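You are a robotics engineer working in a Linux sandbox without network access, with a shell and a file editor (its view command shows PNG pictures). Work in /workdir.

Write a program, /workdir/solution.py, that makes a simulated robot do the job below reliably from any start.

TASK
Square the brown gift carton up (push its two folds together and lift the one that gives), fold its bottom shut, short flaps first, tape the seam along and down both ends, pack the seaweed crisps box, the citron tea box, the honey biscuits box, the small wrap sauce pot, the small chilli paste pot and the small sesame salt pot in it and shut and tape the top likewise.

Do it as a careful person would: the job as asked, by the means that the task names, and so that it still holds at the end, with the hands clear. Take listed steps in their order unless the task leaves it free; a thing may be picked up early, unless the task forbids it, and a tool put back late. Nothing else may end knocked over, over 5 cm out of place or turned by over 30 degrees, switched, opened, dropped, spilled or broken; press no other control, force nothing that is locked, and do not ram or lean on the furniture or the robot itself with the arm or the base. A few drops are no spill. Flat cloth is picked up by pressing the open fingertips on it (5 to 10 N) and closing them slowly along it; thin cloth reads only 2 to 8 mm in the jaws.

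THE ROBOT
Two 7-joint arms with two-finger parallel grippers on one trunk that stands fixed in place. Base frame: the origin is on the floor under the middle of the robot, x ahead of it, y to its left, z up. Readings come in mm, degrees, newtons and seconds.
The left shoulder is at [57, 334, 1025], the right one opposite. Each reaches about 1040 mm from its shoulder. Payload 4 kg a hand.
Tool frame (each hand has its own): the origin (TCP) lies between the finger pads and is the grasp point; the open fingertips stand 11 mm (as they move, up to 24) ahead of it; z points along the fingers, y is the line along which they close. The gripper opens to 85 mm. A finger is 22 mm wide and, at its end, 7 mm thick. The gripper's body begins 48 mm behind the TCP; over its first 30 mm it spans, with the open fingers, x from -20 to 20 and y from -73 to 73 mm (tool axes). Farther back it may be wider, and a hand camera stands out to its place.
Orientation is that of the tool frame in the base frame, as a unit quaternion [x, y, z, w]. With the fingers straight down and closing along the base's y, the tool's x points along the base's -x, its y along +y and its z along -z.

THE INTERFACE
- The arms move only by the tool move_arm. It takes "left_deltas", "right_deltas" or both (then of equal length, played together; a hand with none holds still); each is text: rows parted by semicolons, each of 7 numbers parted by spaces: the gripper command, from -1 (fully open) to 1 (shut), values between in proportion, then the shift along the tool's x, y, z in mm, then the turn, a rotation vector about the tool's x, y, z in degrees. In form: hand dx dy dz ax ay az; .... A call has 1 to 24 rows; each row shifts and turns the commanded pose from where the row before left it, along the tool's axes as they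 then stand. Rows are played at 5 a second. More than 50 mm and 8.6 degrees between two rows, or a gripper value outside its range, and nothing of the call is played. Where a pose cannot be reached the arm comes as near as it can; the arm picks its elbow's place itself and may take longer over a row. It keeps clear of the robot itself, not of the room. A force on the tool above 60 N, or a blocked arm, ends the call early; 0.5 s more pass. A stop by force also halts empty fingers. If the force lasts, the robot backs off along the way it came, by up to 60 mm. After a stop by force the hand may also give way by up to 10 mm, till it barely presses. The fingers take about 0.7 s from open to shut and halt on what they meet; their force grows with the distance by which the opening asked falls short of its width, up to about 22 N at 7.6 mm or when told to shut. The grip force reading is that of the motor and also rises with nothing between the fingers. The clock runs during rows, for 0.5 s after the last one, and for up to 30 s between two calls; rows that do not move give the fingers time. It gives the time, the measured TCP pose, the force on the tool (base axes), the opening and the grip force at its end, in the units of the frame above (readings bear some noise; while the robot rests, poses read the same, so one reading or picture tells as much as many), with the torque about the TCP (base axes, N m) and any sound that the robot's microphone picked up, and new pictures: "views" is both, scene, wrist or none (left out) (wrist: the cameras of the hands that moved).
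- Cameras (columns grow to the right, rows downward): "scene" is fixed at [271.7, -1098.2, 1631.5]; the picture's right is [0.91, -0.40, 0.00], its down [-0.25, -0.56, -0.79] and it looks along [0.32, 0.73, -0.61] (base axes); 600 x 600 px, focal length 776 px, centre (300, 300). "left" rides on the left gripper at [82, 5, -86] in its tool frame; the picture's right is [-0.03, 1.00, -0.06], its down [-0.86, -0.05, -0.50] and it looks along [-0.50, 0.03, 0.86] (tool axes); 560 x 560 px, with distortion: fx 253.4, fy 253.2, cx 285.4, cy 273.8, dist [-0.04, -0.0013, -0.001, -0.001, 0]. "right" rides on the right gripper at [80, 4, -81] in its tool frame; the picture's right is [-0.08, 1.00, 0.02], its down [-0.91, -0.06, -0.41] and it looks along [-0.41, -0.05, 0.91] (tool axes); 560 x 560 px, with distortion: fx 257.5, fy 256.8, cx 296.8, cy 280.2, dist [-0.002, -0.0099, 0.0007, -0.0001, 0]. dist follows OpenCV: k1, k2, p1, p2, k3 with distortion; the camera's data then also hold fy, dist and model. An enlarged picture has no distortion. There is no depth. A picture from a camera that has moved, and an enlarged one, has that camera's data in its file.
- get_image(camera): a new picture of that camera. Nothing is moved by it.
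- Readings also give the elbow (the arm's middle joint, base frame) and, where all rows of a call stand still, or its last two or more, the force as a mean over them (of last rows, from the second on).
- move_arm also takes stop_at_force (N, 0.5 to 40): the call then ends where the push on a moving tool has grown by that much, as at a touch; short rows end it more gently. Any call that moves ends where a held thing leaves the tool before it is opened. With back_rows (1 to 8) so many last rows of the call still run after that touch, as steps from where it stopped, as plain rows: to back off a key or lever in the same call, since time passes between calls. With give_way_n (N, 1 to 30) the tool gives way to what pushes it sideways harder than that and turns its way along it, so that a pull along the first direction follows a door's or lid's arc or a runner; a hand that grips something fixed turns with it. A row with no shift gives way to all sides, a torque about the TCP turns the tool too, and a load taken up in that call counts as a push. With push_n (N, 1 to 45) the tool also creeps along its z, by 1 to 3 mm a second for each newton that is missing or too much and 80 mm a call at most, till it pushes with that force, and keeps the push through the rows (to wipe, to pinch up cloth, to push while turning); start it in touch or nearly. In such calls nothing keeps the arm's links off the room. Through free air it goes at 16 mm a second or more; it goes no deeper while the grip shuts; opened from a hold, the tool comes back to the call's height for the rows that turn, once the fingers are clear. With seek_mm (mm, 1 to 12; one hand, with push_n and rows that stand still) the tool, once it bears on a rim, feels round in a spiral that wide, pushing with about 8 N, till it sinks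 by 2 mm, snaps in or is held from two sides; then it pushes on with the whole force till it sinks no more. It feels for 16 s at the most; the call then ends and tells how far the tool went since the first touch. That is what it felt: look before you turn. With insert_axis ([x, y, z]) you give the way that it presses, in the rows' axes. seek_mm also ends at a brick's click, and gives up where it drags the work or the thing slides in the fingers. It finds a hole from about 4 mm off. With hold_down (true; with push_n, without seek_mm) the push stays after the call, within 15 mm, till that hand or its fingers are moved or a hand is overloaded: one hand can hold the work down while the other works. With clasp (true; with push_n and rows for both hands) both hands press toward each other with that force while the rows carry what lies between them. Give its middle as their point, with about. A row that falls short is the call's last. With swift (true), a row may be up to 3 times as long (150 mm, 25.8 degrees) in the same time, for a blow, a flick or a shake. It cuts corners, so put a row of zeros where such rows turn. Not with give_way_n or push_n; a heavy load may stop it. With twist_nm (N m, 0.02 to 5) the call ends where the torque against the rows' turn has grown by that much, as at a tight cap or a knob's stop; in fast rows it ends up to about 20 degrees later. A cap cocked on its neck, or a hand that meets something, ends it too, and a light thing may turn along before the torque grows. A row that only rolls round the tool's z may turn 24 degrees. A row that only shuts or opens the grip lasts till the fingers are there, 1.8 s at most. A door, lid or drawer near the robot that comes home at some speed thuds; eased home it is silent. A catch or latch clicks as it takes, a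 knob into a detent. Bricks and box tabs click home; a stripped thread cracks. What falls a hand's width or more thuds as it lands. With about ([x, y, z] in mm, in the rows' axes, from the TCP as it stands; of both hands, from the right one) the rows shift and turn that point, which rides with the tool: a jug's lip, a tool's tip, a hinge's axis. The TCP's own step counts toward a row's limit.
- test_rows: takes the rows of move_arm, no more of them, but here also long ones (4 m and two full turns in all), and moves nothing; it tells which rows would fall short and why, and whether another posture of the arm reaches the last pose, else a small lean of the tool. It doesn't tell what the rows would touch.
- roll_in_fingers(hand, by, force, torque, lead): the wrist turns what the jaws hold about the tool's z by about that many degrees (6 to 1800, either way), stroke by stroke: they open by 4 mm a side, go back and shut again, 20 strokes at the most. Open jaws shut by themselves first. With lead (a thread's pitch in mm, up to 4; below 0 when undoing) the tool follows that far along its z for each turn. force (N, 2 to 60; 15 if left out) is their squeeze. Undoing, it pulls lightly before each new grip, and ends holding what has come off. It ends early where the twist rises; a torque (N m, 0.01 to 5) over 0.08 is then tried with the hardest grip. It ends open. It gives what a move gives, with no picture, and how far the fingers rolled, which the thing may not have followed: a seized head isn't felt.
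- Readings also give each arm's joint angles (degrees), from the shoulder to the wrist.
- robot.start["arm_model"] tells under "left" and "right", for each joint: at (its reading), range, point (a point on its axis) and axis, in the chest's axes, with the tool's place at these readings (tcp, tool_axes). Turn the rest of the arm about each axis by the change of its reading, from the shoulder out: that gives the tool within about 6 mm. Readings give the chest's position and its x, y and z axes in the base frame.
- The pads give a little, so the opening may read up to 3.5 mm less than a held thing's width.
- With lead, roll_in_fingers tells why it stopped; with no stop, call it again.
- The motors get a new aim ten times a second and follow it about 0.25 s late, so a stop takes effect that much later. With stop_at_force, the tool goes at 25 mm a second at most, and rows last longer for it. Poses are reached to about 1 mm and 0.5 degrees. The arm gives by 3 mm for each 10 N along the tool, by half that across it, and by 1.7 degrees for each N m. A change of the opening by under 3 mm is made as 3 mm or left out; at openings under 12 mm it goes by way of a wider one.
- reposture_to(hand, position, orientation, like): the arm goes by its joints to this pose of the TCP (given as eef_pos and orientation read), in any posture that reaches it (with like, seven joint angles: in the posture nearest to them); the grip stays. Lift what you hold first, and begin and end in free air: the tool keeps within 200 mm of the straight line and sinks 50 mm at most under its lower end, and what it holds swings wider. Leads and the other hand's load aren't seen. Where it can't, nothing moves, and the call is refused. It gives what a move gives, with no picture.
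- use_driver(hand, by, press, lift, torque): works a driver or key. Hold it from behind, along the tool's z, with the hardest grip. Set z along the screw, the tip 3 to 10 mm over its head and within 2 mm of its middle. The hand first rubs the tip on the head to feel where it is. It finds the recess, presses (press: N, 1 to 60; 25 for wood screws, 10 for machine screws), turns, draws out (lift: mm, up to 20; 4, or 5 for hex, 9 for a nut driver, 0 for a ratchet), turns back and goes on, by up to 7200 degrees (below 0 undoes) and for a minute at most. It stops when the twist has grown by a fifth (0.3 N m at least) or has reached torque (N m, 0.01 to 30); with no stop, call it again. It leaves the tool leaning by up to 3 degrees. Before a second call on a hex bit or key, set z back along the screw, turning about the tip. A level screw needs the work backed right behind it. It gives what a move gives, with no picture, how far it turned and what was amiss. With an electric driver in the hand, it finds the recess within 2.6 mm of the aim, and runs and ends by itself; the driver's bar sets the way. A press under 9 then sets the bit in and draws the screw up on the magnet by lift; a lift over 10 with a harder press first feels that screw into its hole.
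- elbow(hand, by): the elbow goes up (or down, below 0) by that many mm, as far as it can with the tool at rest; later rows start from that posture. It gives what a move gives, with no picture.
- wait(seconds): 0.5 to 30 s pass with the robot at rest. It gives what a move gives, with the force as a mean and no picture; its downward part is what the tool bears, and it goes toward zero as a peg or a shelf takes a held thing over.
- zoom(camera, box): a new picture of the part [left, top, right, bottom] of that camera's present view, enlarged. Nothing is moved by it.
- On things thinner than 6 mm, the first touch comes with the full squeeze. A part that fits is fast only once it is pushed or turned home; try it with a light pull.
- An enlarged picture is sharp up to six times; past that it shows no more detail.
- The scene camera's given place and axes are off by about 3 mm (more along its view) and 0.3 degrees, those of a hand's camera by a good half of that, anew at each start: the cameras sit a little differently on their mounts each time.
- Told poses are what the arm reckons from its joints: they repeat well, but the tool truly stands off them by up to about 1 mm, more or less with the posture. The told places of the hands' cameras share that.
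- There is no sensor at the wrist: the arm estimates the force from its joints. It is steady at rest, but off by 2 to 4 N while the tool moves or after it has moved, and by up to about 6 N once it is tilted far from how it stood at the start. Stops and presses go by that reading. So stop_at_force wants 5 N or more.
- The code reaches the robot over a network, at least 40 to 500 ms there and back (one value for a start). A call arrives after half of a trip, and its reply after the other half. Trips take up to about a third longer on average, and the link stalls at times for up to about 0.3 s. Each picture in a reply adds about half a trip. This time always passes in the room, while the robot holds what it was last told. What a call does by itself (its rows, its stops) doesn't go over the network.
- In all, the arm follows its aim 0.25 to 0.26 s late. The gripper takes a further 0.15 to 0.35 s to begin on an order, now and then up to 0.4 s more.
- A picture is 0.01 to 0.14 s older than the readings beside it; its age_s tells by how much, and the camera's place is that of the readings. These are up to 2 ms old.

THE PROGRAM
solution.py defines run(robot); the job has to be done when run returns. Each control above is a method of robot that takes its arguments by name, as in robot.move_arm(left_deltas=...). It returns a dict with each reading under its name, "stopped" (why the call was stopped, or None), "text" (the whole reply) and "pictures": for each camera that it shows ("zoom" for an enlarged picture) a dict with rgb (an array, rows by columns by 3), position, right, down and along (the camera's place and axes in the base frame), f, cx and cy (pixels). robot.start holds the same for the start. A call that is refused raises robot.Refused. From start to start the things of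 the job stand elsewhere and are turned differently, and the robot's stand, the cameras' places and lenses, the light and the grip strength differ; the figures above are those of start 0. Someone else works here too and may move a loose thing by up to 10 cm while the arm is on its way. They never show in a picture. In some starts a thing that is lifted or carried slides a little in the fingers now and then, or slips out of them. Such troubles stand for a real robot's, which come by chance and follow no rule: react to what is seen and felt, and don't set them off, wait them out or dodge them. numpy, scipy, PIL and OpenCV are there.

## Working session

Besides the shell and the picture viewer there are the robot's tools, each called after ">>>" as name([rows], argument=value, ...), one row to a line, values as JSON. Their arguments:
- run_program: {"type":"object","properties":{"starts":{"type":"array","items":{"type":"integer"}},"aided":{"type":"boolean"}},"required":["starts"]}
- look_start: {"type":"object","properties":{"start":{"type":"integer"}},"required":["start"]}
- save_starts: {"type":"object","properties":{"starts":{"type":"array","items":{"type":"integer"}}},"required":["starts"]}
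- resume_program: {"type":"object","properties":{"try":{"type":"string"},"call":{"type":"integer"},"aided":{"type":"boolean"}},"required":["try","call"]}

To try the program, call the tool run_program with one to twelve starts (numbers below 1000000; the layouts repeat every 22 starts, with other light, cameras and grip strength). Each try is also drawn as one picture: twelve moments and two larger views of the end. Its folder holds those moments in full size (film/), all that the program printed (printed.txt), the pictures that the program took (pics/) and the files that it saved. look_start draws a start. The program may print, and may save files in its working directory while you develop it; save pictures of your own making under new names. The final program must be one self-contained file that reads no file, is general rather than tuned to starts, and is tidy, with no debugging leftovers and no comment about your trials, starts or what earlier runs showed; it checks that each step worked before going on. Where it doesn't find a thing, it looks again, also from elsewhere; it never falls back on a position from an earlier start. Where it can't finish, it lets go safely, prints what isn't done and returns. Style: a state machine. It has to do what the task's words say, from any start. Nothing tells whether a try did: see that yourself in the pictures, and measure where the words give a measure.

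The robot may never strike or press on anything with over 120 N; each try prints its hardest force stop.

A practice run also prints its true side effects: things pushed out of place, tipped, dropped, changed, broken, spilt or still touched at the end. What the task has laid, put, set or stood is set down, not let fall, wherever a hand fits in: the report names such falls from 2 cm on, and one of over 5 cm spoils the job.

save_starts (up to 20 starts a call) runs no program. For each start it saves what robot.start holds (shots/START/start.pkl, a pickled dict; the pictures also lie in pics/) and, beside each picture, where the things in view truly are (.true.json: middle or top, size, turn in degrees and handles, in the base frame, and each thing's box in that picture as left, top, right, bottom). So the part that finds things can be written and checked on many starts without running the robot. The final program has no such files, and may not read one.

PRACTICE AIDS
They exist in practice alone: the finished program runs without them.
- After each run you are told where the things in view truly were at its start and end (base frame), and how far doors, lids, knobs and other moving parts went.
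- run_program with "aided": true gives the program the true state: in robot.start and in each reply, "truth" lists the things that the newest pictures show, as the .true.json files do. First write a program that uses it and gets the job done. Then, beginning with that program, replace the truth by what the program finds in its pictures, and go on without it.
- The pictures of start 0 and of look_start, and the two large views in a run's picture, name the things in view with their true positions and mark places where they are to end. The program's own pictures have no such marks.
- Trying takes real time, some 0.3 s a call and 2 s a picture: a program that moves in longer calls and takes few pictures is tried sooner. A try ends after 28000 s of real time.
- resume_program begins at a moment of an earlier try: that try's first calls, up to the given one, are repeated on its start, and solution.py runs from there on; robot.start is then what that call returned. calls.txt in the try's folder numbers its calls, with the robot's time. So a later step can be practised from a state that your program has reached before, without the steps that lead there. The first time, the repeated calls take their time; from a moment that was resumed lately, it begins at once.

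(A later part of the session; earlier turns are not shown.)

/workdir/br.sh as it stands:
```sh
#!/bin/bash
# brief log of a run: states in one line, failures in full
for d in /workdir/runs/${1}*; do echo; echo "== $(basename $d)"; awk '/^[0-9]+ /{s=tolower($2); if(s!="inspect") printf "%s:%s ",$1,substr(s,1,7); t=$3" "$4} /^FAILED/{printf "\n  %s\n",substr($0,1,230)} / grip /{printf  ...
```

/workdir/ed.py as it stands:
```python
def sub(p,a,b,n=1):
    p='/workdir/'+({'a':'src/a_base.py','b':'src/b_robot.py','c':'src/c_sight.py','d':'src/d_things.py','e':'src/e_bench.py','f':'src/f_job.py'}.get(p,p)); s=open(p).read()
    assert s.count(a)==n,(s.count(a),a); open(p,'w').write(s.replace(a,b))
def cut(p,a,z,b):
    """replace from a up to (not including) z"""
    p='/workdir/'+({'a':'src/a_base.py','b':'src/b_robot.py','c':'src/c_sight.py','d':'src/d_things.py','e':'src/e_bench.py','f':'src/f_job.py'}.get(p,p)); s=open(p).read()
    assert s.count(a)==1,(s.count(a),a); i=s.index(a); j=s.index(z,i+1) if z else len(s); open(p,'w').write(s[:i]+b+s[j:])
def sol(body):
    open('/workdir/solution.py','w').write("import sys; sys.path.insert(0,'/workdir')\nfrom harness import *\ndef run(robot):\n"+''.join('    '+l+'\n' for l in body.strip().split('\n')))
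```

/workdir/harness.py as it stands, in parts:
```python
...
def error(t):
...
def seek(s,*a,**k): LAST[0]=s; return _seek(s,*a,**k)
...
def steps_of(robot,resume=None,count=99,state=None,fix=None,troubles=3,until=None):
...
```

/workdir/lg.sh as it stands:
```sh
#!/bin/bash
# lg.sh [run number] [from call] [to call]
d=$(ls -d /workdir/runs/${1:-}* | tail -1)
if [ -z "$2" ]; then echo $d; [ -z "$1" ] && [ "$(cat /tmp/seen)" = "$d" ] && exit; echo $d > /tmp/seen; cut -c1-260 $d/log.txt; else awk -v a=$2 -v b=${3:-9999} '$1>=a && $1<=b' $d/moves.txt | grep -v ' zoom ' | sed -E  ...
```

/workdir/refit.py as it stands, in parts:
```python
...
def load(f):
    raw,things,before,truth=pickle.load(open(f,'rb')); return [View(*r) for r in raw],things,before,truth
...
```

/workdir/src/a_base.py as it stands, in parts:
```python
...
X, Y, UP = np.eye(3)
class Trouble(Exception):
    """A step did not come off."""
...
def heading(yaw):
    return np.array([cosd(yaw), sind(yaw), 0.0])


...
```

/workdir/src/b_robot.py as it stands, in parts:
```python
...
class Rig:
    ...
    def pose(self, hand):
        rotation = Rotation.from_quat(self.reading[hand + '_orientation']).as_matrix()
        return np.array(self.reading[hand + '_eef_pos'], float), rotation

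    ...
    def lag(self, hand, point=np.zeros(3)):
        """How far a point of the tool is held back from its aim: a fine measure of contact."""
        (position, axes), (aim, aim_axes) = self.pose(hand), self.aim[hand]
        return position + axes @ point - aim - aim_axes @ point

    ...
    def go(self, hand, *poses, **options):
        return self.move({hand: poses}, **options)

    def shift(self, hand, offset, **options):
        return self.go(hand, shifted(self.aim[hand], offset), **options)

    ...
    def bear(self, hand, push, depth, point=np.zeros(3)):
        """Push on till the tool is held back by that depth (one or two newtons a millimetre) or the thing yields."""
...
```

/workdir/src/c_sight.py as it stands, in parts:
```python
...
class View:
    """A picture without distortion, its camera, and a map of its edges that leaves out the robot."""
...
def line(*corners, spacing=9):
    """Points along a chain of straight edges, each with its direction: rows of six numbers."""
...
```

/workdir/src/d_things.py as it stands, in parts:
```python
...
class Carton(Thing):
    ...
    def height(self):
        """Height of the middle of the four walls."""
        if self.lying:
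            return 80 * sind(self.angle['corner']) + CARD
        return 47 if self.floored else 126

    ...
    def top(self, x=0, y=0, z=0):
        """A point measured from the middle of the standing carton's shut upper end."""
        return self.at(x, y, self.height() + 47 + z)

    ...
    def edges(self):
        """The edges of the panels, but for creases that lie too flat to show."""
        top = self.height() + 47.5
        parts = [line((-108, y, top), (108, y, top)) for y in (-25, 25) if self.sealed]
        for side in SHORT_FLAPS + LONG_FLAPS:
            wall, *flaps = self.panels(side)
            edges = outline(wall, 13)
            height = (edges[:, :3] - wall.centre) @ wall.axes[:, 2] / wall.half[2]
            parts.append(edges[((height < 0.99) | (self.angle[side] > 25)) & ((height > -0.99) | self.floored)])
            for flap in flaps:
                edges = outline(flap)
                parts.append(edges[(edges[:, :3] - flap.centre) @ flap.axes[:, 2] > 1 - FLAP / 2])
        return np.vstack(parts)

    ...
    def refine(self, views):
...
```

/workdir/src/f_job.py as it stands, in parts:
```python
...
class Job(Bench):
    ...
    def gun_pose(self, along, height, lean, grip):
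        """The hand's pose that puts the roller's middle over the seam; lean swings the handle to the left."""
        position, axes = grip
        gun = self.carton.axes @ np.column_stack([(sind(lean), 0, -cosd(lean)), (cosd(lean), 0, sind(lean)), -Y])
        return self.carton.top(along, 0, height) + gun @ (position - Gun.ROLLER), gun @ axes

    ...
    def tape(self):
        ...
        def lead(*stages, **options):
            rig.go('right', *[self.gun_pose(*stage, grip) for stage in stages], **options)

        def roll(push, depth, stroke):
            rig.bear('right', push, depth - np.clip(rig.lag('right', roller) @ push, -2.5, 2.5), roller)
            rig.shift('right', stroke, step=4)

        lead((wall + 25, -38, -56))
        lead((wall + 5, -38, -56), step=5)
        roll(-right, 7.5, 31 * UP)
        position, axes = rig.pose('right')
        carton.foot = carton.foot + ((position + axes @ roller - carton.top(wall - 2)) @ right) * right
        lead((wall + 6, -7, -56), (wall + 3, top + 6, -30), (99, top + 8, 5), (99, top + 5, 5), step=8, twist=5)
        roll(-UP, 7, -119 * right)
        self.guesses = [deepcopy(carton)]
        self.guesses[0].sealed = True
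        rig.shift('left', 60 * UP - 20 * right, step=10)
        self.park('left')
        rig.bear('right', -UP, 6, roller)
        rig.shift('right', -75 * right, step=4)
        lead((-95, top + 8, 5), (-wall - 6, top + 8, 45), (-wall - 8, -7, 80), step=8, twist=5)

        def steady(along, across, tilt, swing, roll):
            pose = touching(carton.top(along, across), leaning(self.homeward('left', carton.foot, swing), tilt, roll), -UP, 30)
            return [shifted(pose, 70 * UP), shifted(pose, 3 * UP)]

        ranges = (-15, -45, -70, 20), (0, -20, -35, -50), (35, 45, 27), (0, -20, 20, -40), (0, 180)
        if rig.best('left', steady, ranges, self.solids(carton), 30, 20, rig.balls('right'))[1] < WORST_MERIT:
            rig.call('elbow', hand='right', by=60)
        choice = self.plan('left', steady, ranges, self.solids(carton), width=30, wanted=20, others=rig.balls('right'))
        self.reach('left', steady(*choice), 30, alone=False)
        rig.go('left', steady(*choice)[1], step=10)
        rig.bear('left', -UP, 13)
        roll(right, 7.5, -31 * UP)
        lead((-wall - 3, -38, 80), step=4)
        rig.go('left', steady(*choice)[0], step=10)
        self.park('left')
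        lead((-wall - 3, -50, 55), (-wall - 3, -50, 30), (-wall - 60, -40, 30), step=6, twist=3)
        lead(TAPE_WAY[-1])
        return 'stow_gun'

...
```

```bash
cd /workdir && python3 -c "
from ed import *
sub('d','np.array([-42, -16.5, 36])','np.array([-40, -16.5, 31])')
sol('steps_of(robot,troubles=8)')
"; ./lg.sh 054_start25 140 160; grep -n -E "^ +1[3-6][0-9] |FAILED" runs/054_start25/log.txt | head -20
```

```text
140 repo tape:412 r p[521.4 -623.2 1831.8] lag F[2. 3.1 -8.] w21.8/28.4 
141 repo tape:412 r p[625.1 -772.3 1088.7] lag F[1.9 2.7 -3.9] w21.8/27.9 
142 repo tape:412 r p[600. -727.7 1010.8] lag F[1.9 3. -5.4] w21.8/27.4 
144 move lead:417 r p[602.5 -700.3 942.2] lag[0.7 -0.2 -0.3] F[1.5 3.3 -5.2] w21.8/28.1 
145 move lead:417 r p[602.6 -680.3 943.] lag[0.6 -0.2 0.5] F[1.7 3.2 -5.9] w21.8/27.7 
146 move roll:420 r p[602.7 -674.3 943.] lag[0.5 -1.7 0.5] F[2. 0.5 -3.3] w21.8/28.1 
147 move roll:420 r p[602.4 -672.4 943.4] lag[0.2 -5.5 0.9] F[1.5 -2.8 -3.7] w21.8/27.7 heard: rip 
148 move roll:420 r p[602.1 -671.6 943.6] lag[-0.1 -5.9 1.1] F[1.3 -2.3 -3.9] w21.8/28.1 
149 move roll:421 r p[602.5 -670.7 972.8] lag[0.3 -5. -0.7] F[1.4 -1.9 -5.7] w21.8/27.7 heard: rip, rip 
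150 move lead:417 r p[604.1 -570.7 1087.7] lag[0.5 -1.4 -0.] F[2.5 -0.2 -5.5] w21.8/27.9 
151 move lead:417 r p[604.6 -497.9 1111.8] lag[0.1 -0.3 1.2] F[0.4 -0.3 -1.9] w21.8/27.5 
152 move roll:420 r p[604.6 -500.6 1104.9] lag[0.1 -3. 1.3] F[1.9 -2. -0.9] w21.8/27.5 heard: rip 
153 move roll:420 r p[604.7 -501. 1101.6] lag[0.2 -3.4 5.1] F[1.4 -3.3 4.9] w21.8/27.2 
154 move roll:420 r p[604.5 -502.6 1094.9] lag[-0. -5. 1.8] F[1.2 -3.5 -2.4] w22.2/27.7 heard: rip 
155 move roll:420 r p[604. -502. 1087.] lag[-0.5 -4.4 0.7] F[1.4 -3.3 -3.9] w22.2/27.8 
156 move roll:420 r p[603.6 -502.1 1078.7] lag[-0.9 -4.5 0.2] F[1.1 -3.3 -3.9] w22.2/27.9 
157 move roll:420 r p[604. -502.2 1070.6] lag[-0.5 -4.6 0.4] F[2.5 -3.6 -4.] w22.2/28.1 heard: rip 
158 move roll:420 r p[604. -502. 1062.4] lag[-0.5 -4.4 0.3] F[1.6 -4.8 -3.4] w22.2/27.5 
159 move recover:616 l p[609.2 -262.7 1036.2] lag[-1.9 -1.5 -5.2] F[-1.9 0.2 -2.2] w85.0/0.0 
160 repo put_down:600 l p[553.7 434.8 1098.9] lag F[-1. -2.9 -1.7] w85.0/0.0 
25:   135 confirm tape gun [602.9 -724.3 732.4] -35.9 s=0.52 err [0.9 -1.3 -0.6] 0
27:   143 grip [2.5 -0.8 2.3 0. 4. 0.4] s=0.62 true [2.2 2.9 27.4] 3.7
28:   147 roll:420 heard: rip
29:   149 roll:421 heard: rip, rip
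30:   152 roll:420 heard: rip
31:   154 roll:420 heard: rip
32:   157 roll:420 heard: rip
33:FAILED 158 Trouble('the right hand finds nothing to press on') tape:429 roll:420 bear:217
35:   162 put_down:601 heard: snap
44:FAILED 189 Trouble('the tape gun has turned too far in the fingers') tape:413 sg:108 seen_grip:92
55:FAILED 222 Trouble('the tape gun has turned too far in the fingers') tape:413 sg:108 seen_grip:92
66:FAILED 255 Trouble('the tape gun has turned too far in the fingers') tape:413 sg:108 seen_grip:92
```

```bash
cd /workdir && ./lg.sh 054_start42 408 435; grep -n -E "^ +4[0-4][0-9] |FAILED" runs/054_start42/log.txt | cut -c1-200| head -20; ./br.sh 054_start42
```

```text
408 move take_gun:405 r p[635.5 -716.8 876.5] lag[-1.7 -0.2 -0.2] F[-0.3 -0.4 -4.7] w22.1/38.7 
409 repo tape:412 r p[913.6 -579.3 1139.7] lag F[0.6 -0.9 -2.1] w22.1/38.7 
410 repo tape:412 r p[626.3 -665.6 929.] lag F[0.7 -1. -3.3] w22.1/39.0 
412 move lead:417 r p[624.9 -637.7 864.1] lag[-0.1 -0.6 0.3] F[-0.1 0.7 -3.2] w22.1/38.6 
413 move lead:417 r p[624.7 -617.6 864.] lag[-0.4 -0.5 0.2] F[0.4 -0.7 -4.8] w22.1/39.0 
414 move roll:420 r p[625.3 -611.3 864.6] lag[0.2 -1.7 0.8] F[0.2 -2.5 -4.8] w22.1/38.5 
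415 move roll:420 r p[624.3 -609.6 864.8] lag[-0.9 -6. 1.] F[0.1 -7.6 -2.6] w22.1/38.6 heard: rip 
416 move roll:421 r p[624.1 -609.1 894.] lag[-1.1 -5.5 -0.8] F[0.6 -5.7 -5.7] w22.1/38.8 heard: rip 
417 move lead:417 r p[624.8 -508.8 1008.1] lag[-0.9 -2.1 0.3] F[1.2 -0.9 -4.4] w22.1/39.3 
418 move lead:417 r p[625.9 -435.4 1030.7] lag[-0.2 -0.7 0.7] F[0.2 0.8 -0.5] w22.1/39.2 
419 move roll:420 r p[626.5 -437.6 1025.8] lag[0.4 -2.9 2.8] F[1.8 -2.1 4.6] w22.1/38.8 heard: rip 
420 move roll:420 r p[625.4 -439.6 1020.2] lag[-0.7 -4.9 2.3] F[1.4 -5.6 4.3] w22.1/39.1 
421 move roll:420 r p[626.4 -439.7 1019.7] lag[0.3 -5. 7.7] F[2. -5.4 11.2] w22.1/38.8 
422 move roll:421 r p[627.1 -349.1 1014.] lag[0.4 -9.6 2.] F[1.9 -10.2 2.3] w30.4/38.5 
423 move roll:421 r p[627.7 -323.3 1013.5] lag[0.9 -7.6 1.5] F[3.7 -10.1 3.9] w30.8/38.9 
424 move tape:432 l p[632.9 -238.2 896.9] lag[0.3 0.3 -0.6] F[3.4 -0.4 -2.] w84.9/0.1 
425 repo tape:433 l p[557.9 443.3 1085.8] lag F[3.5 2. -0.1] w84.9/0.1 heard: rip 
426 repo tape:433 l p[441.6 525.5 1084.8] lag F[-0.1 1.1 -2.] w84.9/0.1 
427 move tape:434 r p[627.6 -315.1 1001.2] lag[0.8 0.6 -2.2] F[1.6 -0.1 -4.7] w22.1/39.0 heard: snap 
428 move tape:434 r p[627.3 -315.2 992.7] lag[0.5 0.5 -2.4] F[1.3 -1.1 -4.] w22.1/38.9 
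429 move tape:434 r p[627.2 -315. 984.8] lag[0.4 0.7 -1.8] F[0.9 0. -4.4] w22.1/39.2 
430 move tape:434 r p[627. -315.6 976.5] lag[0.2 0.1 -2.2] F[1.9 -0.3 -4.3] w22.1/38.9 
431 move tape:434 r p[627.3 -315.2 967.6] lag[0.5 0.5 -2.8] F[1.8 -0.8 -3.9] w22.1/38.8 
432 move tape:434 r p[627. -315. 959.3] lag[0.2 0.7 -2.2] F[0.6 -0.8 -1.5] w22.1/39.0 
433 move tape:434 r p[626.6 -314.8 951.] lag[-0.2 0.9 -2.2] F[0.3 -1.3 -3.3] w22.1/39.0 
434 repo put_down:600 l p[441.9 525.4 1084.6] lag F[-0.1 1.1 -2.2] w84.9/0.1 
435 move put_down:601 r p[627.1 -314.7 1080.9] lag[0.3 0.1 -0.4] F[0.8 0.2 -3.7] w22.1/38.4 
87:   405 confirm tape gun [678. -694.5 730.7] 6.2 s=0.55 
89:   411 grip [2.8 1.4 -1.6 0. -0.4 -0.3] s=0.71 true [1.9 0.9 28.5] 0.3
90:   415 roll:420 heard: rip
91:   416 roll:421 heard: rip
92:   419 roll:420 heard: rip
93:   425 tape:433 heard: rip
94:   427 tape:434 heard: snap
95:FAILED 433 Trouble('the right hand finds nothing to press on') tape:434 bear:217
98:   446 locate tape gun [681.7 -695.1 730.7] 6.2 s=0.57 err [-2.3 -1.1 -1.3] 0
120:FAILED 535 Trouble('the carton is not to be found') inspect:62 g:51 locate:114

== 054_start42
0:survey 11:make_ro 23:make_ro 23:open_up 51:square_ 77:roll_ov 98:fold_sh 109:fold_lo 133:take_gu 139:tape (0.1) 180:stow_gu 193:check_t 197:roll_ov 217:roll_ov 238:count_g 240:pack 253:pack 273:pack 289:pack 306:pack 325:pack 343:pack 368:fold_sh 378:fold_lo 402:take_gu 408:tape (0.3) 
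  FAILED 433 Trouble('the right hand finds nothing to press on') tape:434 bear:217
433:!tape 454:check_t 458:press_f 462:take_gu 470:tape (-0.0) 510:stow_gu 
  FAILED 535 Trouble('the carton is not to be found') inspect:62 g:51 locate:114
535:!inspec 540:check_t 544:finish 547:end t=1374 real=1913
```

```bash
cd /workdir && cat > toproll.py <<'E'
import sys,re,glob,numpy as np
for d in sorted(sum([glob.glob(f'runs/{a}*') for a in sys.argv[1:]],[])):
    L=[l for l in open(d+'/moves.txt')]
    tags=[l.split()[2].split(':')[0] if len(l.split())>2 else '' for l in L]
    i=0;k=0
    for i in range(len(L)):
        if L[i].split()[1]=='zoom' and tags[i]=='tape': k=0
        if tags[i]=='roll' and tags[i-1]=='lead':
            k+=1
            if k==2:
                j=i-1; out=[]; z0=None
                while j<len(L) and (j<i or tags[j]=='roll'):
                    v=[np.array(x.split(),float) for x in re.findall(r'\[([^\]]*)\]',L[j])]
                    z0=z0 or v[0][2]
                    out.append('%.1f(%.0f,%.0f)%s'%(v[0][2]-z0,v[1][1],v[1][2],'r'*L[j].count('rip'))); j+=1
                print(d[5:],L[i].split()[0],*out)
E
python3 toproll.py 052 053 054
```

```text
052_start24 144 0.0(-0,0) -2.1(-0,5)r -2.3(-1,7) -2.4(-3,7)rrr -2.3(-3,7)r
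052_start24 410 0.0(-0,0) -4.7(-0,3)r -5.5(-1,7) -5.7(0,6)rrr -5.7(0,6)r
052_start29 169 0.0(-0,1) -8.0(-2,-0) -15.0(-4,1) -23.3(-4,-0) -31.4(-4,-0) -40.0(-4,-0)r -49.1(-4,-1) -57.7(-4,-0)r
052_start29 220 0.0(-0,-0) -2.8(-0,4) -3.1(-0,6) -3.2(0,6)rrr -3.2(1,6)r
052_start35 169 0.0(0,1) -3.1(-0,4) -3.3(-0,7) -3.2(-1,7)rrr -3.4(0,7)r
052_start35 472 0.0(-0,1) -2.0(-0,6) -2.3(-1,7) -2.3(-0,7)rrr -2.5(1,7)r
054_start25 152 0.0(-0,1) -6.9(-3,1)r -10.2(-3,5) -16.9(-5,2)r -24.8(-4,1) -33.1(-4,0) -41.2(-5,0)r -49.4(-4,0)
054_start37 161 0.0(0,-1) -1.3(0,5) -1.6(1,6) -1.6(0,6)rrr -1.6(1,6)r
054_start37 456 0.0(0,1)r -3.0(0,5) -3.4(0,7) -3.2(1,7)rrr -3.1(1,8)r
054_start42 150 0.0(0,0) -3.9(0,3)r -6.3(0,5) -6.4(0,7) -6.7(-1,7)rrr -6.7(-0,7)r
054_start42 419 0.0(-1,1) -4.9(-3,3)r -10.5(-5,2) -11.0(-5,8) -16.7(-10,2) -17.2(-8,2)
054_start42 481 0.0(0,-1) -4.8(0,1) -5.5(0,5)r -5.4(-1,6)rrr -5.4(-1,6)r
054_start45 167 0.0(0,0) -3.8(0,4)r -4.0(-0,7) -4.3(0,7)rrr -4.1(0,7)r
```

```bash
cd /workdir && python3 - <<'E'
from ed import *
cut('f',"""        def roll(push, depth, stroke):""","""        self.guesses = [deepcopy(carton)]""","""        def press(push, free):
            rig.bear('right', push, 7.5 - np.clip(free @ push, -2.5, 2.5), roller)

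        lead((wall + 25, -38, -56))
        press(-right, lead((wall + 5, -38, -56), step=5))
        rig.shift('right', 31 * UP, step=4)
        position, axes = rig.pose('right')
        carton.foot = carton.foot + ((position + axes @ roller - carton.top(wall - 2)) @ right) * right
        lead((wall + 6, -7, -56), (wall + 3, top + 6, -30), step=8, twist=5)
        for _ in range(4):
            free = lead((97, top + 8, 5), (97, top + 6, 5), step=8, twist=5)
            slid_off = (lead((97, top - 7, 5), step=3) - free) @ right > 3
            if not slid_off:
                break
            rig.shift('right', 15 * UP, step=5)
            carton.foot = carton.foot - 7 * right
        else:
            raise Trouble('the roller slides off the end of the carton')
        rig.shift('right', -10 * right, step=4)
        press(-UP, free)
        rig.shift('right', -110 * right, step=4)
""")
sub('f',"""            rig.go('right', *[self.gun_pose(*stage, grip) for stage in stages], **options)
""","""            rig.go('right', *[self.gun_pose(*stage, grip) for stage in stages], **options)
            return rig.lag('right', roller)
""")
sub('f',"""        rig.bear('right', -UP, 6, roller)
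        rig.shift('right', -75 * right, step=4)
        lead((-95, top + 8, 5), (-wall - 6""","""        press(-UP, free)
        rig.shift('right', -75 * right, step=4)
        lead((-98, top + 8, 5), (-wall - 6""")
sub('f',"""        roll(right, 7.5, -31 * UP)
""","""        press(right, rig.lag('right', roller))
        rig.shift('right', -31 * UP, step=4)
""")
E
grep -n -A8 -E "STOW_GUN" runs/054_start45/log.txt | cut -c1-220; grep -n -A8 -E "510 STOW_GUN" runs/054_start42/log.txt | cut -c1-220; ls runs/054_start45/o_2*; grep -h -A3 STOW_GUN runs/05[24]*/log.txt | grep "locate carton" | cut -c1-200
```

```text
42:197 STOW_GUN t=484 real=623
43-   REFUSED reposture_to right it found no way there; nothing moved
44-205 INSPECT t=509 real=655
45-   REFUSED reposture_to left it found no way there; nothing moved
46-   REFUSED reposture_to left it found no way there; nothing moved
47-   REFUSED reposture_to left it found no way there; nothing moved
48-   REFUSED reposture_to left it found no way there; nothing moved
49-   226 locate carton [592. -343.1 732.8] -90.4 s=0.24 l=90 r=90 n=53 f=71 c=90 err [3.5 -0.1 -2.2] bb=90.3 fb=90.3 lb=90 rb=90 lw=89.7 rw=89.7
50-FAILED 226 Trouble('the carton is not to be found') inspect:62 g:51 locate:114
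117:510 STOW_GUN t=1269 real=1796
118-516 INSPECT t=1287 real=1822
119-   535 locate carton [620.9 -154.4 730.7] -95.3 s=0.22 l=90 r=90 n=90 f=90 c=91 err [1.4 -0.4 -1.3] bb=90 lb=89.7 bt=90.3 ft=90.3 lt=90 rt=90 lw=89.4
120-FAILED 535 Trouble('the carton is not to be found') inspect:62 g:51 locate:114
121-535 !INSPECT t=1335 real=1879
122-535 INSPECT t=1335 real=1879
123-   540 locate carton [621.5 -154.5 730.7] -95.3 s=0.25 l=90 r=90 n=90 f=90 c=90 err [2.5 -0. -1.3] rb=89.7 bt=90.3 ft=90.3 lt=90 rt=90 lw=89.4 rw=89.4
124-540 CHECK_TAPE t=1354 real=1895
125-544 FINISH t=1362 real=1903
runs/054_start45/o_226_locate.jpg
runs/054_start45/o_247_locate.jpg
runs/054_start45/o_268_locate.jpg
runs/054_start45/o_288_locate.jpg
   185 locate carton [647.2 -272. 745.] -89.6 s=0.31 l=90 r=90 n=90 f=90 c=88 err [1.2 -1.5 -2.] bb=90.3 fb=90.3 lb=90 rb=90 lw=87.6 rw=87.6
   450 locate carton [643.7 -262.4 745.] -91.6 s=0.31 l=90 r=90 n=90 f=90 c=92 err [1.7 -1.9 -2.] lb=89.7 bt=90.1 ft=90.1 lt=89.8 rt=89.8 lw=88 rw=88
   263 locate carton [660.7 -332.3 739.1] -88.8 s=0.30 l=90 r=90 n=90 f=90 c=88 err [2.7 2.7 -1.9] bb=90.1 fb=90.3 lb=90 rb=90 lw=88.5 rw=88.5
   209 locate carton [661.6 -73.6 735.5] -80.2 s=0.30 l=90 r=90 n=90 f=90 c=90 err [3.1 1.4 -1.5] bb=90.3 fb=90.3 lb=90 rb=90 lw=87.6 rw=87.6
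   512 locate carton [661.7 -74.7 735.5] -81.6 s=0.31 l=90 r=90 n=90 f=90 c=92 err [3.2 -0.2 -1.5] lb=89.7 bt=90.3 ft=90.3 lt=90 rt=90 lw=88 rw=88
   203 locate carton [666.8 -121.2 733.6] -79.6 s=0.35 l=90 r=90 n=90 f=90 c=89 err [2.3 1.8 -2.4] bb=90.3 fb=90.3 lb=90 rb=90 lw=87.6 rw=87.6
   496 locate carton [670. -122.1 733.6] -80.6 s=0.35 l=90 r=90 n=90 f=90 c=92 err [2. 1.4 -2.4] lb=89.7 bt=90.3 ft=90.3 lt=90 rt=90 lw=88 rw=88
   193 locate carton [634.4 -329.3 730.7] -90.6 s=0.25 l=90 r=90 n=90 f=90 c=90 err [2.4 -0.3 -1.3] bb=90.2 fb=90.3 lb=90 rb=90 lw=89.5 rw=89.5
   535 locate carton [620.9 -154.4 730.7] -95.3 s=0.22 l=90 r=90 n=90 f=90 c=91 err [1.4 -0.4 -1.3] bb=90 lb=89.7 bt=90.3 ft=90.3 lt=90 rt=90 lw=89.4
```

View /workdir/runs/054_start45/o_226_locate.jpg

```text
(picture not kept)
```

```bash
cd /workdir && cat refit.py; cat dev.py
```

```text
# refit.py file [reach]: refit each guess of a saved locate
from dev import *
import harness
def load(f):
    raw,things,before,truth=pickle.load(open(f,'rb')); return [View(*r) for r in raw],things,before,truth
if __name__=='__main__':
    V,th,before,T=load(sys.argv[1]); harness.TRUTH.update(T); harness.FRESH[:]=list(T); out=[]
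    for s in before if isinstance(before,list) else [before]:
        g=deepcopy(s); g.settle(V)
        s.seek(V,110,s.SWING); a=s.score; s.refine(V); print(s.NAME,s.foot,'%.1f local %.2f seek %.2f ref %.2f'%(s.yaw,g.score,a,s.score),{k:round(float(v)) for k,v in s.angle.items()},harness.error(s)); out+=[draw(v,[s]) for v in V]
    sheet(out,min(3,len(out)))
import os
os.environ['OMP_NUM_THREADS']=os.environ['OPENBLAS_NUM_THREADS']='1'
import glob,pickle,time,sys,json
for _f in sorted(glob.glob('/workdir/src/*.py')): exec(compile(open(_f).read(),_f,'exec'))
np.set_printoptions(precision=1,suppress=True,linewidth=200)
from PIL import Image
def draw(view,things,screens=()):
    im=view.rgb*(.6+.4*view.free[...,None]); im=np.ascontiguousarray(im).astype(np.uint8)
    for t in things:
        e=t.edges(); P=t.foot+e[:,:3]@t.axes.T; P=P[view.unhidden(P,t.screens()+list(screens))]
        for x,y in np.clip(view.pixel(P),-99,999): cv2.circle(im,(int(x*8),int(y*8)),8,(0,255,255),-1,cv2.LINE_AA,3)
    return im
def sheet(ims,cols=3,f='/workdir/v/a.png',size=None):
    if size: ims=[cv2.resize(i,(size,size),interpolation=cv2.INTER_AREA) for i in ims]
    ims=list(ims)+[ims[0]*0]*(-len(ims)%cols)
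    Image.fromarray(np.vstack([np.hstack(ims[i:i+cols]) for i in range(0,len(ims),cols)])).save(f)
```

```bash
cd /workdir && python3 - <<'E'
from ed import *
sub('d',"""        top = self.height() + 47.5
        parts = [line((-108, y, top), (108, y, top)) for y in (-25, 25) if self.sealed]
        for side""","""        if self.sealed:
            top, across = (self.height() + 47) * UP, heading(self.angle['corner'])
            corners = np.array([107 * x * X + 82 * y * across for x, y in ((1, 1), (1, -1), (-1, -1), (-1, 1), (1, 1))])
            return np.vstack([line(*corners * 1.016), line(*corners + top), *[line(p * 1.01, p * 1.01 + top) for p in corners[1:]],
                              *[line(top + (-108, y, 1), top + (108, y, 1)) for y in (-25, 25)]])
        parts = []
        for side""")
E
cat > sealed.py <<'E'
from dev import *
import harness
for f in sorted(glob.glob('runs/05[24]*/v_*_locate.pkl')):
    raw,things,before,T=pickle.load(open(f,'rb'))
    if isinstance(before,list) and any(getattr(b,'sealed',0) for b in before):
        V=[View(*r) for r in raw[:2]]; harness.TRUTH.update(T); harness.FRESH[:]=list(T); o=[]
        for s in before:
            s.seek(V,110,s.SWING); s.refine(V); o.append('%s %.2f %s c%.0f'%(s.sealed,s.score,harness.error(s).split(']')[0],s.angle['corner']))
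        print(f[5:22],*o,flush=True)
E
./py sealed.py; grep -h "locate carton" runs/05[24]*/log.txt | grep -o "s=0\.[0-9]*" | sort | uniq -c | tr '\n' ' '; echo; grep -h "confirm carton" runs/05[24]*/log.txt | grep -o "s=-\?0\.[0-9]*" | sort | uniq -c | tr -s ' ' | tr '\n' ' '
```

```text
052_start24/v_185 True 0.37 err [ 0.5 -6.4 -2.  c91 False 0.26 err [ 1.3 -6.2 -2.  c91
052_start24/v_210 False 0.45 err [-0.5 -1.  -1.6 c92 True 0.18 err [-44.4   3.7  41.  c88
052_start24/v_450 True 0.41 err [ 1.2 -2.1 -2.  c92 False 0.25 err [ 1.8 -1.8 -2.  c92
052_start29/v_263 True 0.38 err [ 2.1 -2.6 -1.9 c88 False 0.26 err [ 3.3  0.3 -1.9 c89
052_start29/v_288 False 0.41 err [ 0.8  1.5 -1.9 c92 True 0.19 err [-43.7   4.4  40.6 c88
052_start35/v_209 True 0.39 err [ 2.9 -1.3 -1.5 c88 False 0.30 err [ 3.5 -0.2 -1.5 c88
052_start35/v_235 False 0.38 err [ 0.4  2.9 -1.  c90 True 0.17 err [-42.3 -10.6  41.5 c90
052_start35/v_512 True 0.40 err [ 2.4 -0.1 -1.5 c92 False 0.26 err [ 3.5 -0.4 -1.5 c93
054_start37/v_203 True 0.44 err [ 1.8 -0.5 -2.4 c88 False 0.34 err [ 2.1  1.8 -2.4 c88
054_start37/v_227 False 0.42 err [ 0.8  1.9 -1.9 c91 True 0.16 err [-42.   -3.8  40.6 c92
054_start37/v_496 True 0.45 err [ 1.7  0.2 -2.4 c92 False 0.27 err [ 2.1  1.3 -2.4 c92
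054_start42/v_193 True 0.32 err [ 0.9 -0.5 -1.3 c90 False 0.25 err [ 3.2  0.  -1.3 c89
054_start42/v_217 False 0.42 bb=90.2 fb=90.2 lb=89.9 rb=89.9 lw=89.5 c90 True 0.13 bb=90.2 fb=90.2 lb=89.9 rb=89.9 lw=89.5 c92
054_start42/v_454 True 0.11 err [-58.6 -52.1  -1.3 c83 False 0.12 err [ -0.3 -64.3  -1.3 c96
054_start42/v_535 True 0.32 err [ 1.4  0.9 -1.3 c91 True 0.32 err [ 1.4  0.9 -1.3 c91
054_start42/v_540 True 0.36 err [ 1.9  1.3 -1.3 c91 True 0.36 err [ 1.9  1.3 -1.3 c91
054_start45/v_226 True 0.31 err [ 1.4  0.6 -2.2 c89 False 0.22 err [ 4.6  0.8 -2.2 c90
054_start45/v_247 True 0.31 err [ 2.1  0.3 -2.2 c89 False 0.22 err [ 4.   1.  -2.2 c90
054_start45/v_268 True 0.31 err [ 1.8  0.5 -2.2 c89 False 0.23 err [ 4.9  0.6 -2.2 c89
054_start45/v_288 True 0.31 err [ 2.8  0.6 -2.2 c90 False 0.22 err [ 4.6  0.9 -2.2 c90
054_start45/v_308 True 0.30 err [ 2.6  0.3 -2.2 c90 False 0.22 err [ 3.9  0.9 -2.2 c90
      1 s=0.12       4 s=0.13       1 s=0.22       3 s=0.24       4 s=0.25       1 s=0.26       3 s=0.27       1 s=0.29       5 s=0.30       9 s=0.31       2 s=0.32       5 s=0.33       6 s=0.34       4 s=0.35       3 s=0.36       4 s=0.37       3 s=0.38       4 s=0.39       5 s=0.40       3 s=0.41       3 s=0.42       1 s=0.43       3 s=0.44       4 s=0.45       2 s=0.46       1 s=0.47 
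 1 s=0.15  1 s=0.16  3 s=0.17  2 s=0.18  8 s=0.19  6 s=0.20  1 s=0.21  4 s=0.22  5 s=0.23  4 s=0.24  4 s=0.25  7 s=0.26  6 s=0.27  2 s=0.28  3 s=0.29  3 s=0.30  9 s=0.31  2 s=0.32  5 s=0.33  3 s=0.34  1 s=0.35  1 s=0.36  3 s=0.37  1 s=0.38  2 s=0.39  1 s=0.40 
```

```bash
cd /workdir && python3 -c "
from ed import *
sub('d',\"NAME, RADIUS, SURE = 'carton', 190, 0.25\",\"NAME, RADIUS, SURE = 'carton', 190, 0.22\")"; cut -c1-170 runs/054_start60/log.txt | grep -v -E "INSPECT|confirm" | head -24; W=150 ./lg.sh 054_start60 10 22; ./py - <<'E'
from harness import *
for f in sorted(glob.glob('runs/054_start60/ck_*.pkl')):
    job,st=pickle.load(open(f,'rb'))
    if job.guesses: print(f[-7:],job.carton.foot,round(job.carton.yaw),'->',job.guesses[0].foot,round(job.guesses[0].yaw))
E
grep -E "make_room" runs/05[24]*/moves.txt | grep -v -E "zoom|repo" | awk -F: '{print $1}' | uniq -c
```

```text
0 SURVEY t=0 real=0
  survey ble 0.52 ard 0.43 ray 0.51 gun 0.42 ton 0.50 err [-0.3 -3.5 -0.1] pot 0.71 pot 0.62 pot 0.60 box 0.71 box 0.70 box 0.64
11 MAKE_ROOM t=28 real=42
   22 locate flat carton [624.9 -302.6 742.9] -117.2 s=0.53 err [-1.7 -2.4 -0.1]
22 MAKE_ROOM t=53 real=74
   34 locate flat carton [637.9 -298.9 742.9] -119.9 s=0.52 err [-1.1 -2.6 -0.1]
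34 MAKE_ROOM t=78 real=101
   47 locate flat carton [639.3 -297.7 742.9] -119.6 s=0.52 err [0.3 -3.4 -0.1]
47 MAKE_ROOM t=104 real=129
   59 locate flat carton [636.9 -295.8 742.9] -117.9 s=0.51 err [-1.5 -3.2 -0.1]
59 MAKE_ROOM t=129 real=156
   71 locate flat carton [637.5 -291.8 742.9] -115.7 s=0.52 err [-0.4 -2.9 -0.1]
71 MAKE_ROOM t=154 real=181
   83 locate flat carton [635.3 -292.1 742.9] -114.6 s=0.50 err [-0.9 -2.6 -0.1]
83 MAKE_ROOM t=179 real=206
   95 locate flat carton [631.9 -295.7 742.9] -113.2 s=0.48 err [-1.6 -5.6 -0.1]
95 MAKE_ROOM t=204 real=232
95 MAKE_ROOM t=204 real=232
10 repo survey:55 l p[548.7 96.6 1026.3] lag F[-2.2 -0.9 2.4] w85.0/0.1 
12 repo make_room:107 r p[611.9 -316.8 897.5] lag F[0.3 -0.5 -0.7] w85.0/0.0 
14 move make_room:111 r p[611.6 -315.5 773.6] lag[-0.4 0. -0.3] F[-1.1 0.8 -2.] w85.0/0.1 
15 move make_room:112 r p[612. -315.5 769.5] lag[0. 0. -0.1] F[0.1 -0.2 -1.1] w85.0/0.1 
16 move make_room:112 r p[612.5 -315.5 768.9] lag[0.5 0. 3.4] F[-1.7 -0.1 3.8] w85.0/0.6 
17 move make_room:113 r p[632.9 -287.4 768.8] lag[0.5 -0.5 3.3] F[-0.1 -2. 3.5] w85.0/0.3 
18 move make_room:114 r p[632.5 -286.7 828.3] lag[0.1 0.2 0.4] F[-0.6 -0.9 -0.2] w85.0/0.0 
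19 repo inspect:62 r p[471.6 -416.1 944.4] lag F[1.8 -0.2 0.] w85.0/0.1 
21 repo inspect:62 l p[541.3 -99.6 944.6] lag F[-0.9 0.8 -0.6] w85.0/0.0 
018.pkl [ 614.7 -315.4  742.9] -118 -> [ 634.7 -285.4  742.9] -88
030.pkl [ 625.2 -302.6  742.9] -117 -> [ 655.2 -292.6  742.9] -97
043.pkl [ 638.3 -298.6  742.9] -120 -> [ 648.3 -288.6  742.9] -100
055.pkl [ 639.3 -297.6  742.9] -120 -> [ 639.3 -287.6  742.9] -100
067.pkl [ 637.  -295.3  742.9] -118 -> [ 637.  -285.3  742.9] -103
079.pkl [ 637.7 -291.7  742.9] -116 -> [ 637.7 -291.7  742.9] -101
091.pkl [ 635.4 -292.   742.9] -115 -> [ 635.4 -292.   742.9] -100
      5 runs/052_start25/moves.txt
     11 runs/052_start29/moves.txt
     10 runs/052_start35/moves.txt
      5 runs/054_start25/moves.txt
     10 runs/054_start37/moves.txt
      6 runs/054_start42/moves.txt
      8 runs/054_start43/moves.txt
      6 runs/054_start45/moves.txt
     36 runs/054_start60/moves.txt
```

```bash
cd /workdir && ./py - <<'E'
from harness import *
for d in sorted(glob.glob('runs/0[45]*')):
    prev=None
    for f in sorted(glob.glob(d+'/ck_0*.pkl')):
        try: job,st=pickle.load(open(f,'rb'))
        except Exception as e: continue
        if prev is not None:
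            a,g=prev; print(d[5:],(g.foot-a.foot)[:2],round(g.yaw-a.yaw),'got',(job.carton.foot-a.foot)[:2],round(job.carton.yaw-a.yaw)); prev=None
        if getattr(job,'guesses',None) and isinstance(job.guesses[0],FlatCarton): prev=job.carton,job.guesses[0]
E
```

```text
043_start23 [ 60. -10.] -15 got [58. -8.] -13
043_start23 [ 50. -20.] -20 got [ 46.9 -15.7] -16
049_start25 [ 0. 10.] 0 got [-0.2  2.5] 0
049_start29 [-10.   0.] -10 got [-8.7  1.6] -7
049_start29 [0. 0.] -5 got [-1.1  0.7] -2
049_start32 [-10. -20.] 10 got [ -9.7 -17.6] 9
049_start35 [ 10. -10.] -10 got [ 7.  -4.4] -6
049_start35 [0. 0.] -5 got [-2.4 -0.5] 0
052_start25 [ 0. 10.] 0 got [0.  4.1] 0
052_start29 [-10.   0.] -10 got [-7.8  2.1] -7
052_start29 [0. 0.] -5 got [-0.6  0.9] -2
052_start35 [ 10. -10.] -10 got [ 5.8 -4.7] -5
052_start35 [0. 0.] -5 got [-1.6  0.6] -1
054_start25 [ 0. 10.] 0 got [-0.1  4.3] 0
054_start37 [80.  0.] 0 got [76.7  2.9] 2
054_start37 [20.  0.] -5 got [19.9  0.6] -4
054_start42 [0. 0.] 25 got [-3.3  0.2] 9
054_start43 [0. 0.] -10 got [-1.4 -0.5] -5
054_start43 [0. 0.] -5 got [-0.1 -2. ] -3
054_start45 [  0. -30.] 0 got [ -1.1 -23.4] 1
054_start60 [20. 30.] 30 got [10.3 12.8] 1
054_start60 [30. 10.] 20 got [12.7  3.7] -2
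054_start60 [10. 10.] 20 got [1.  0.9] 0
054_start60 [ 0. 10.] 20 got [-2.3  1.8] 2
054_start60 [ 0. 10.] 15 got [0.5 3.4] 2
054_start60 [0. 0.] 15 got [-2.4 -0.4] 1
054_start60 [0. 0.] 15 got [-3.5 -3.7] 2
```

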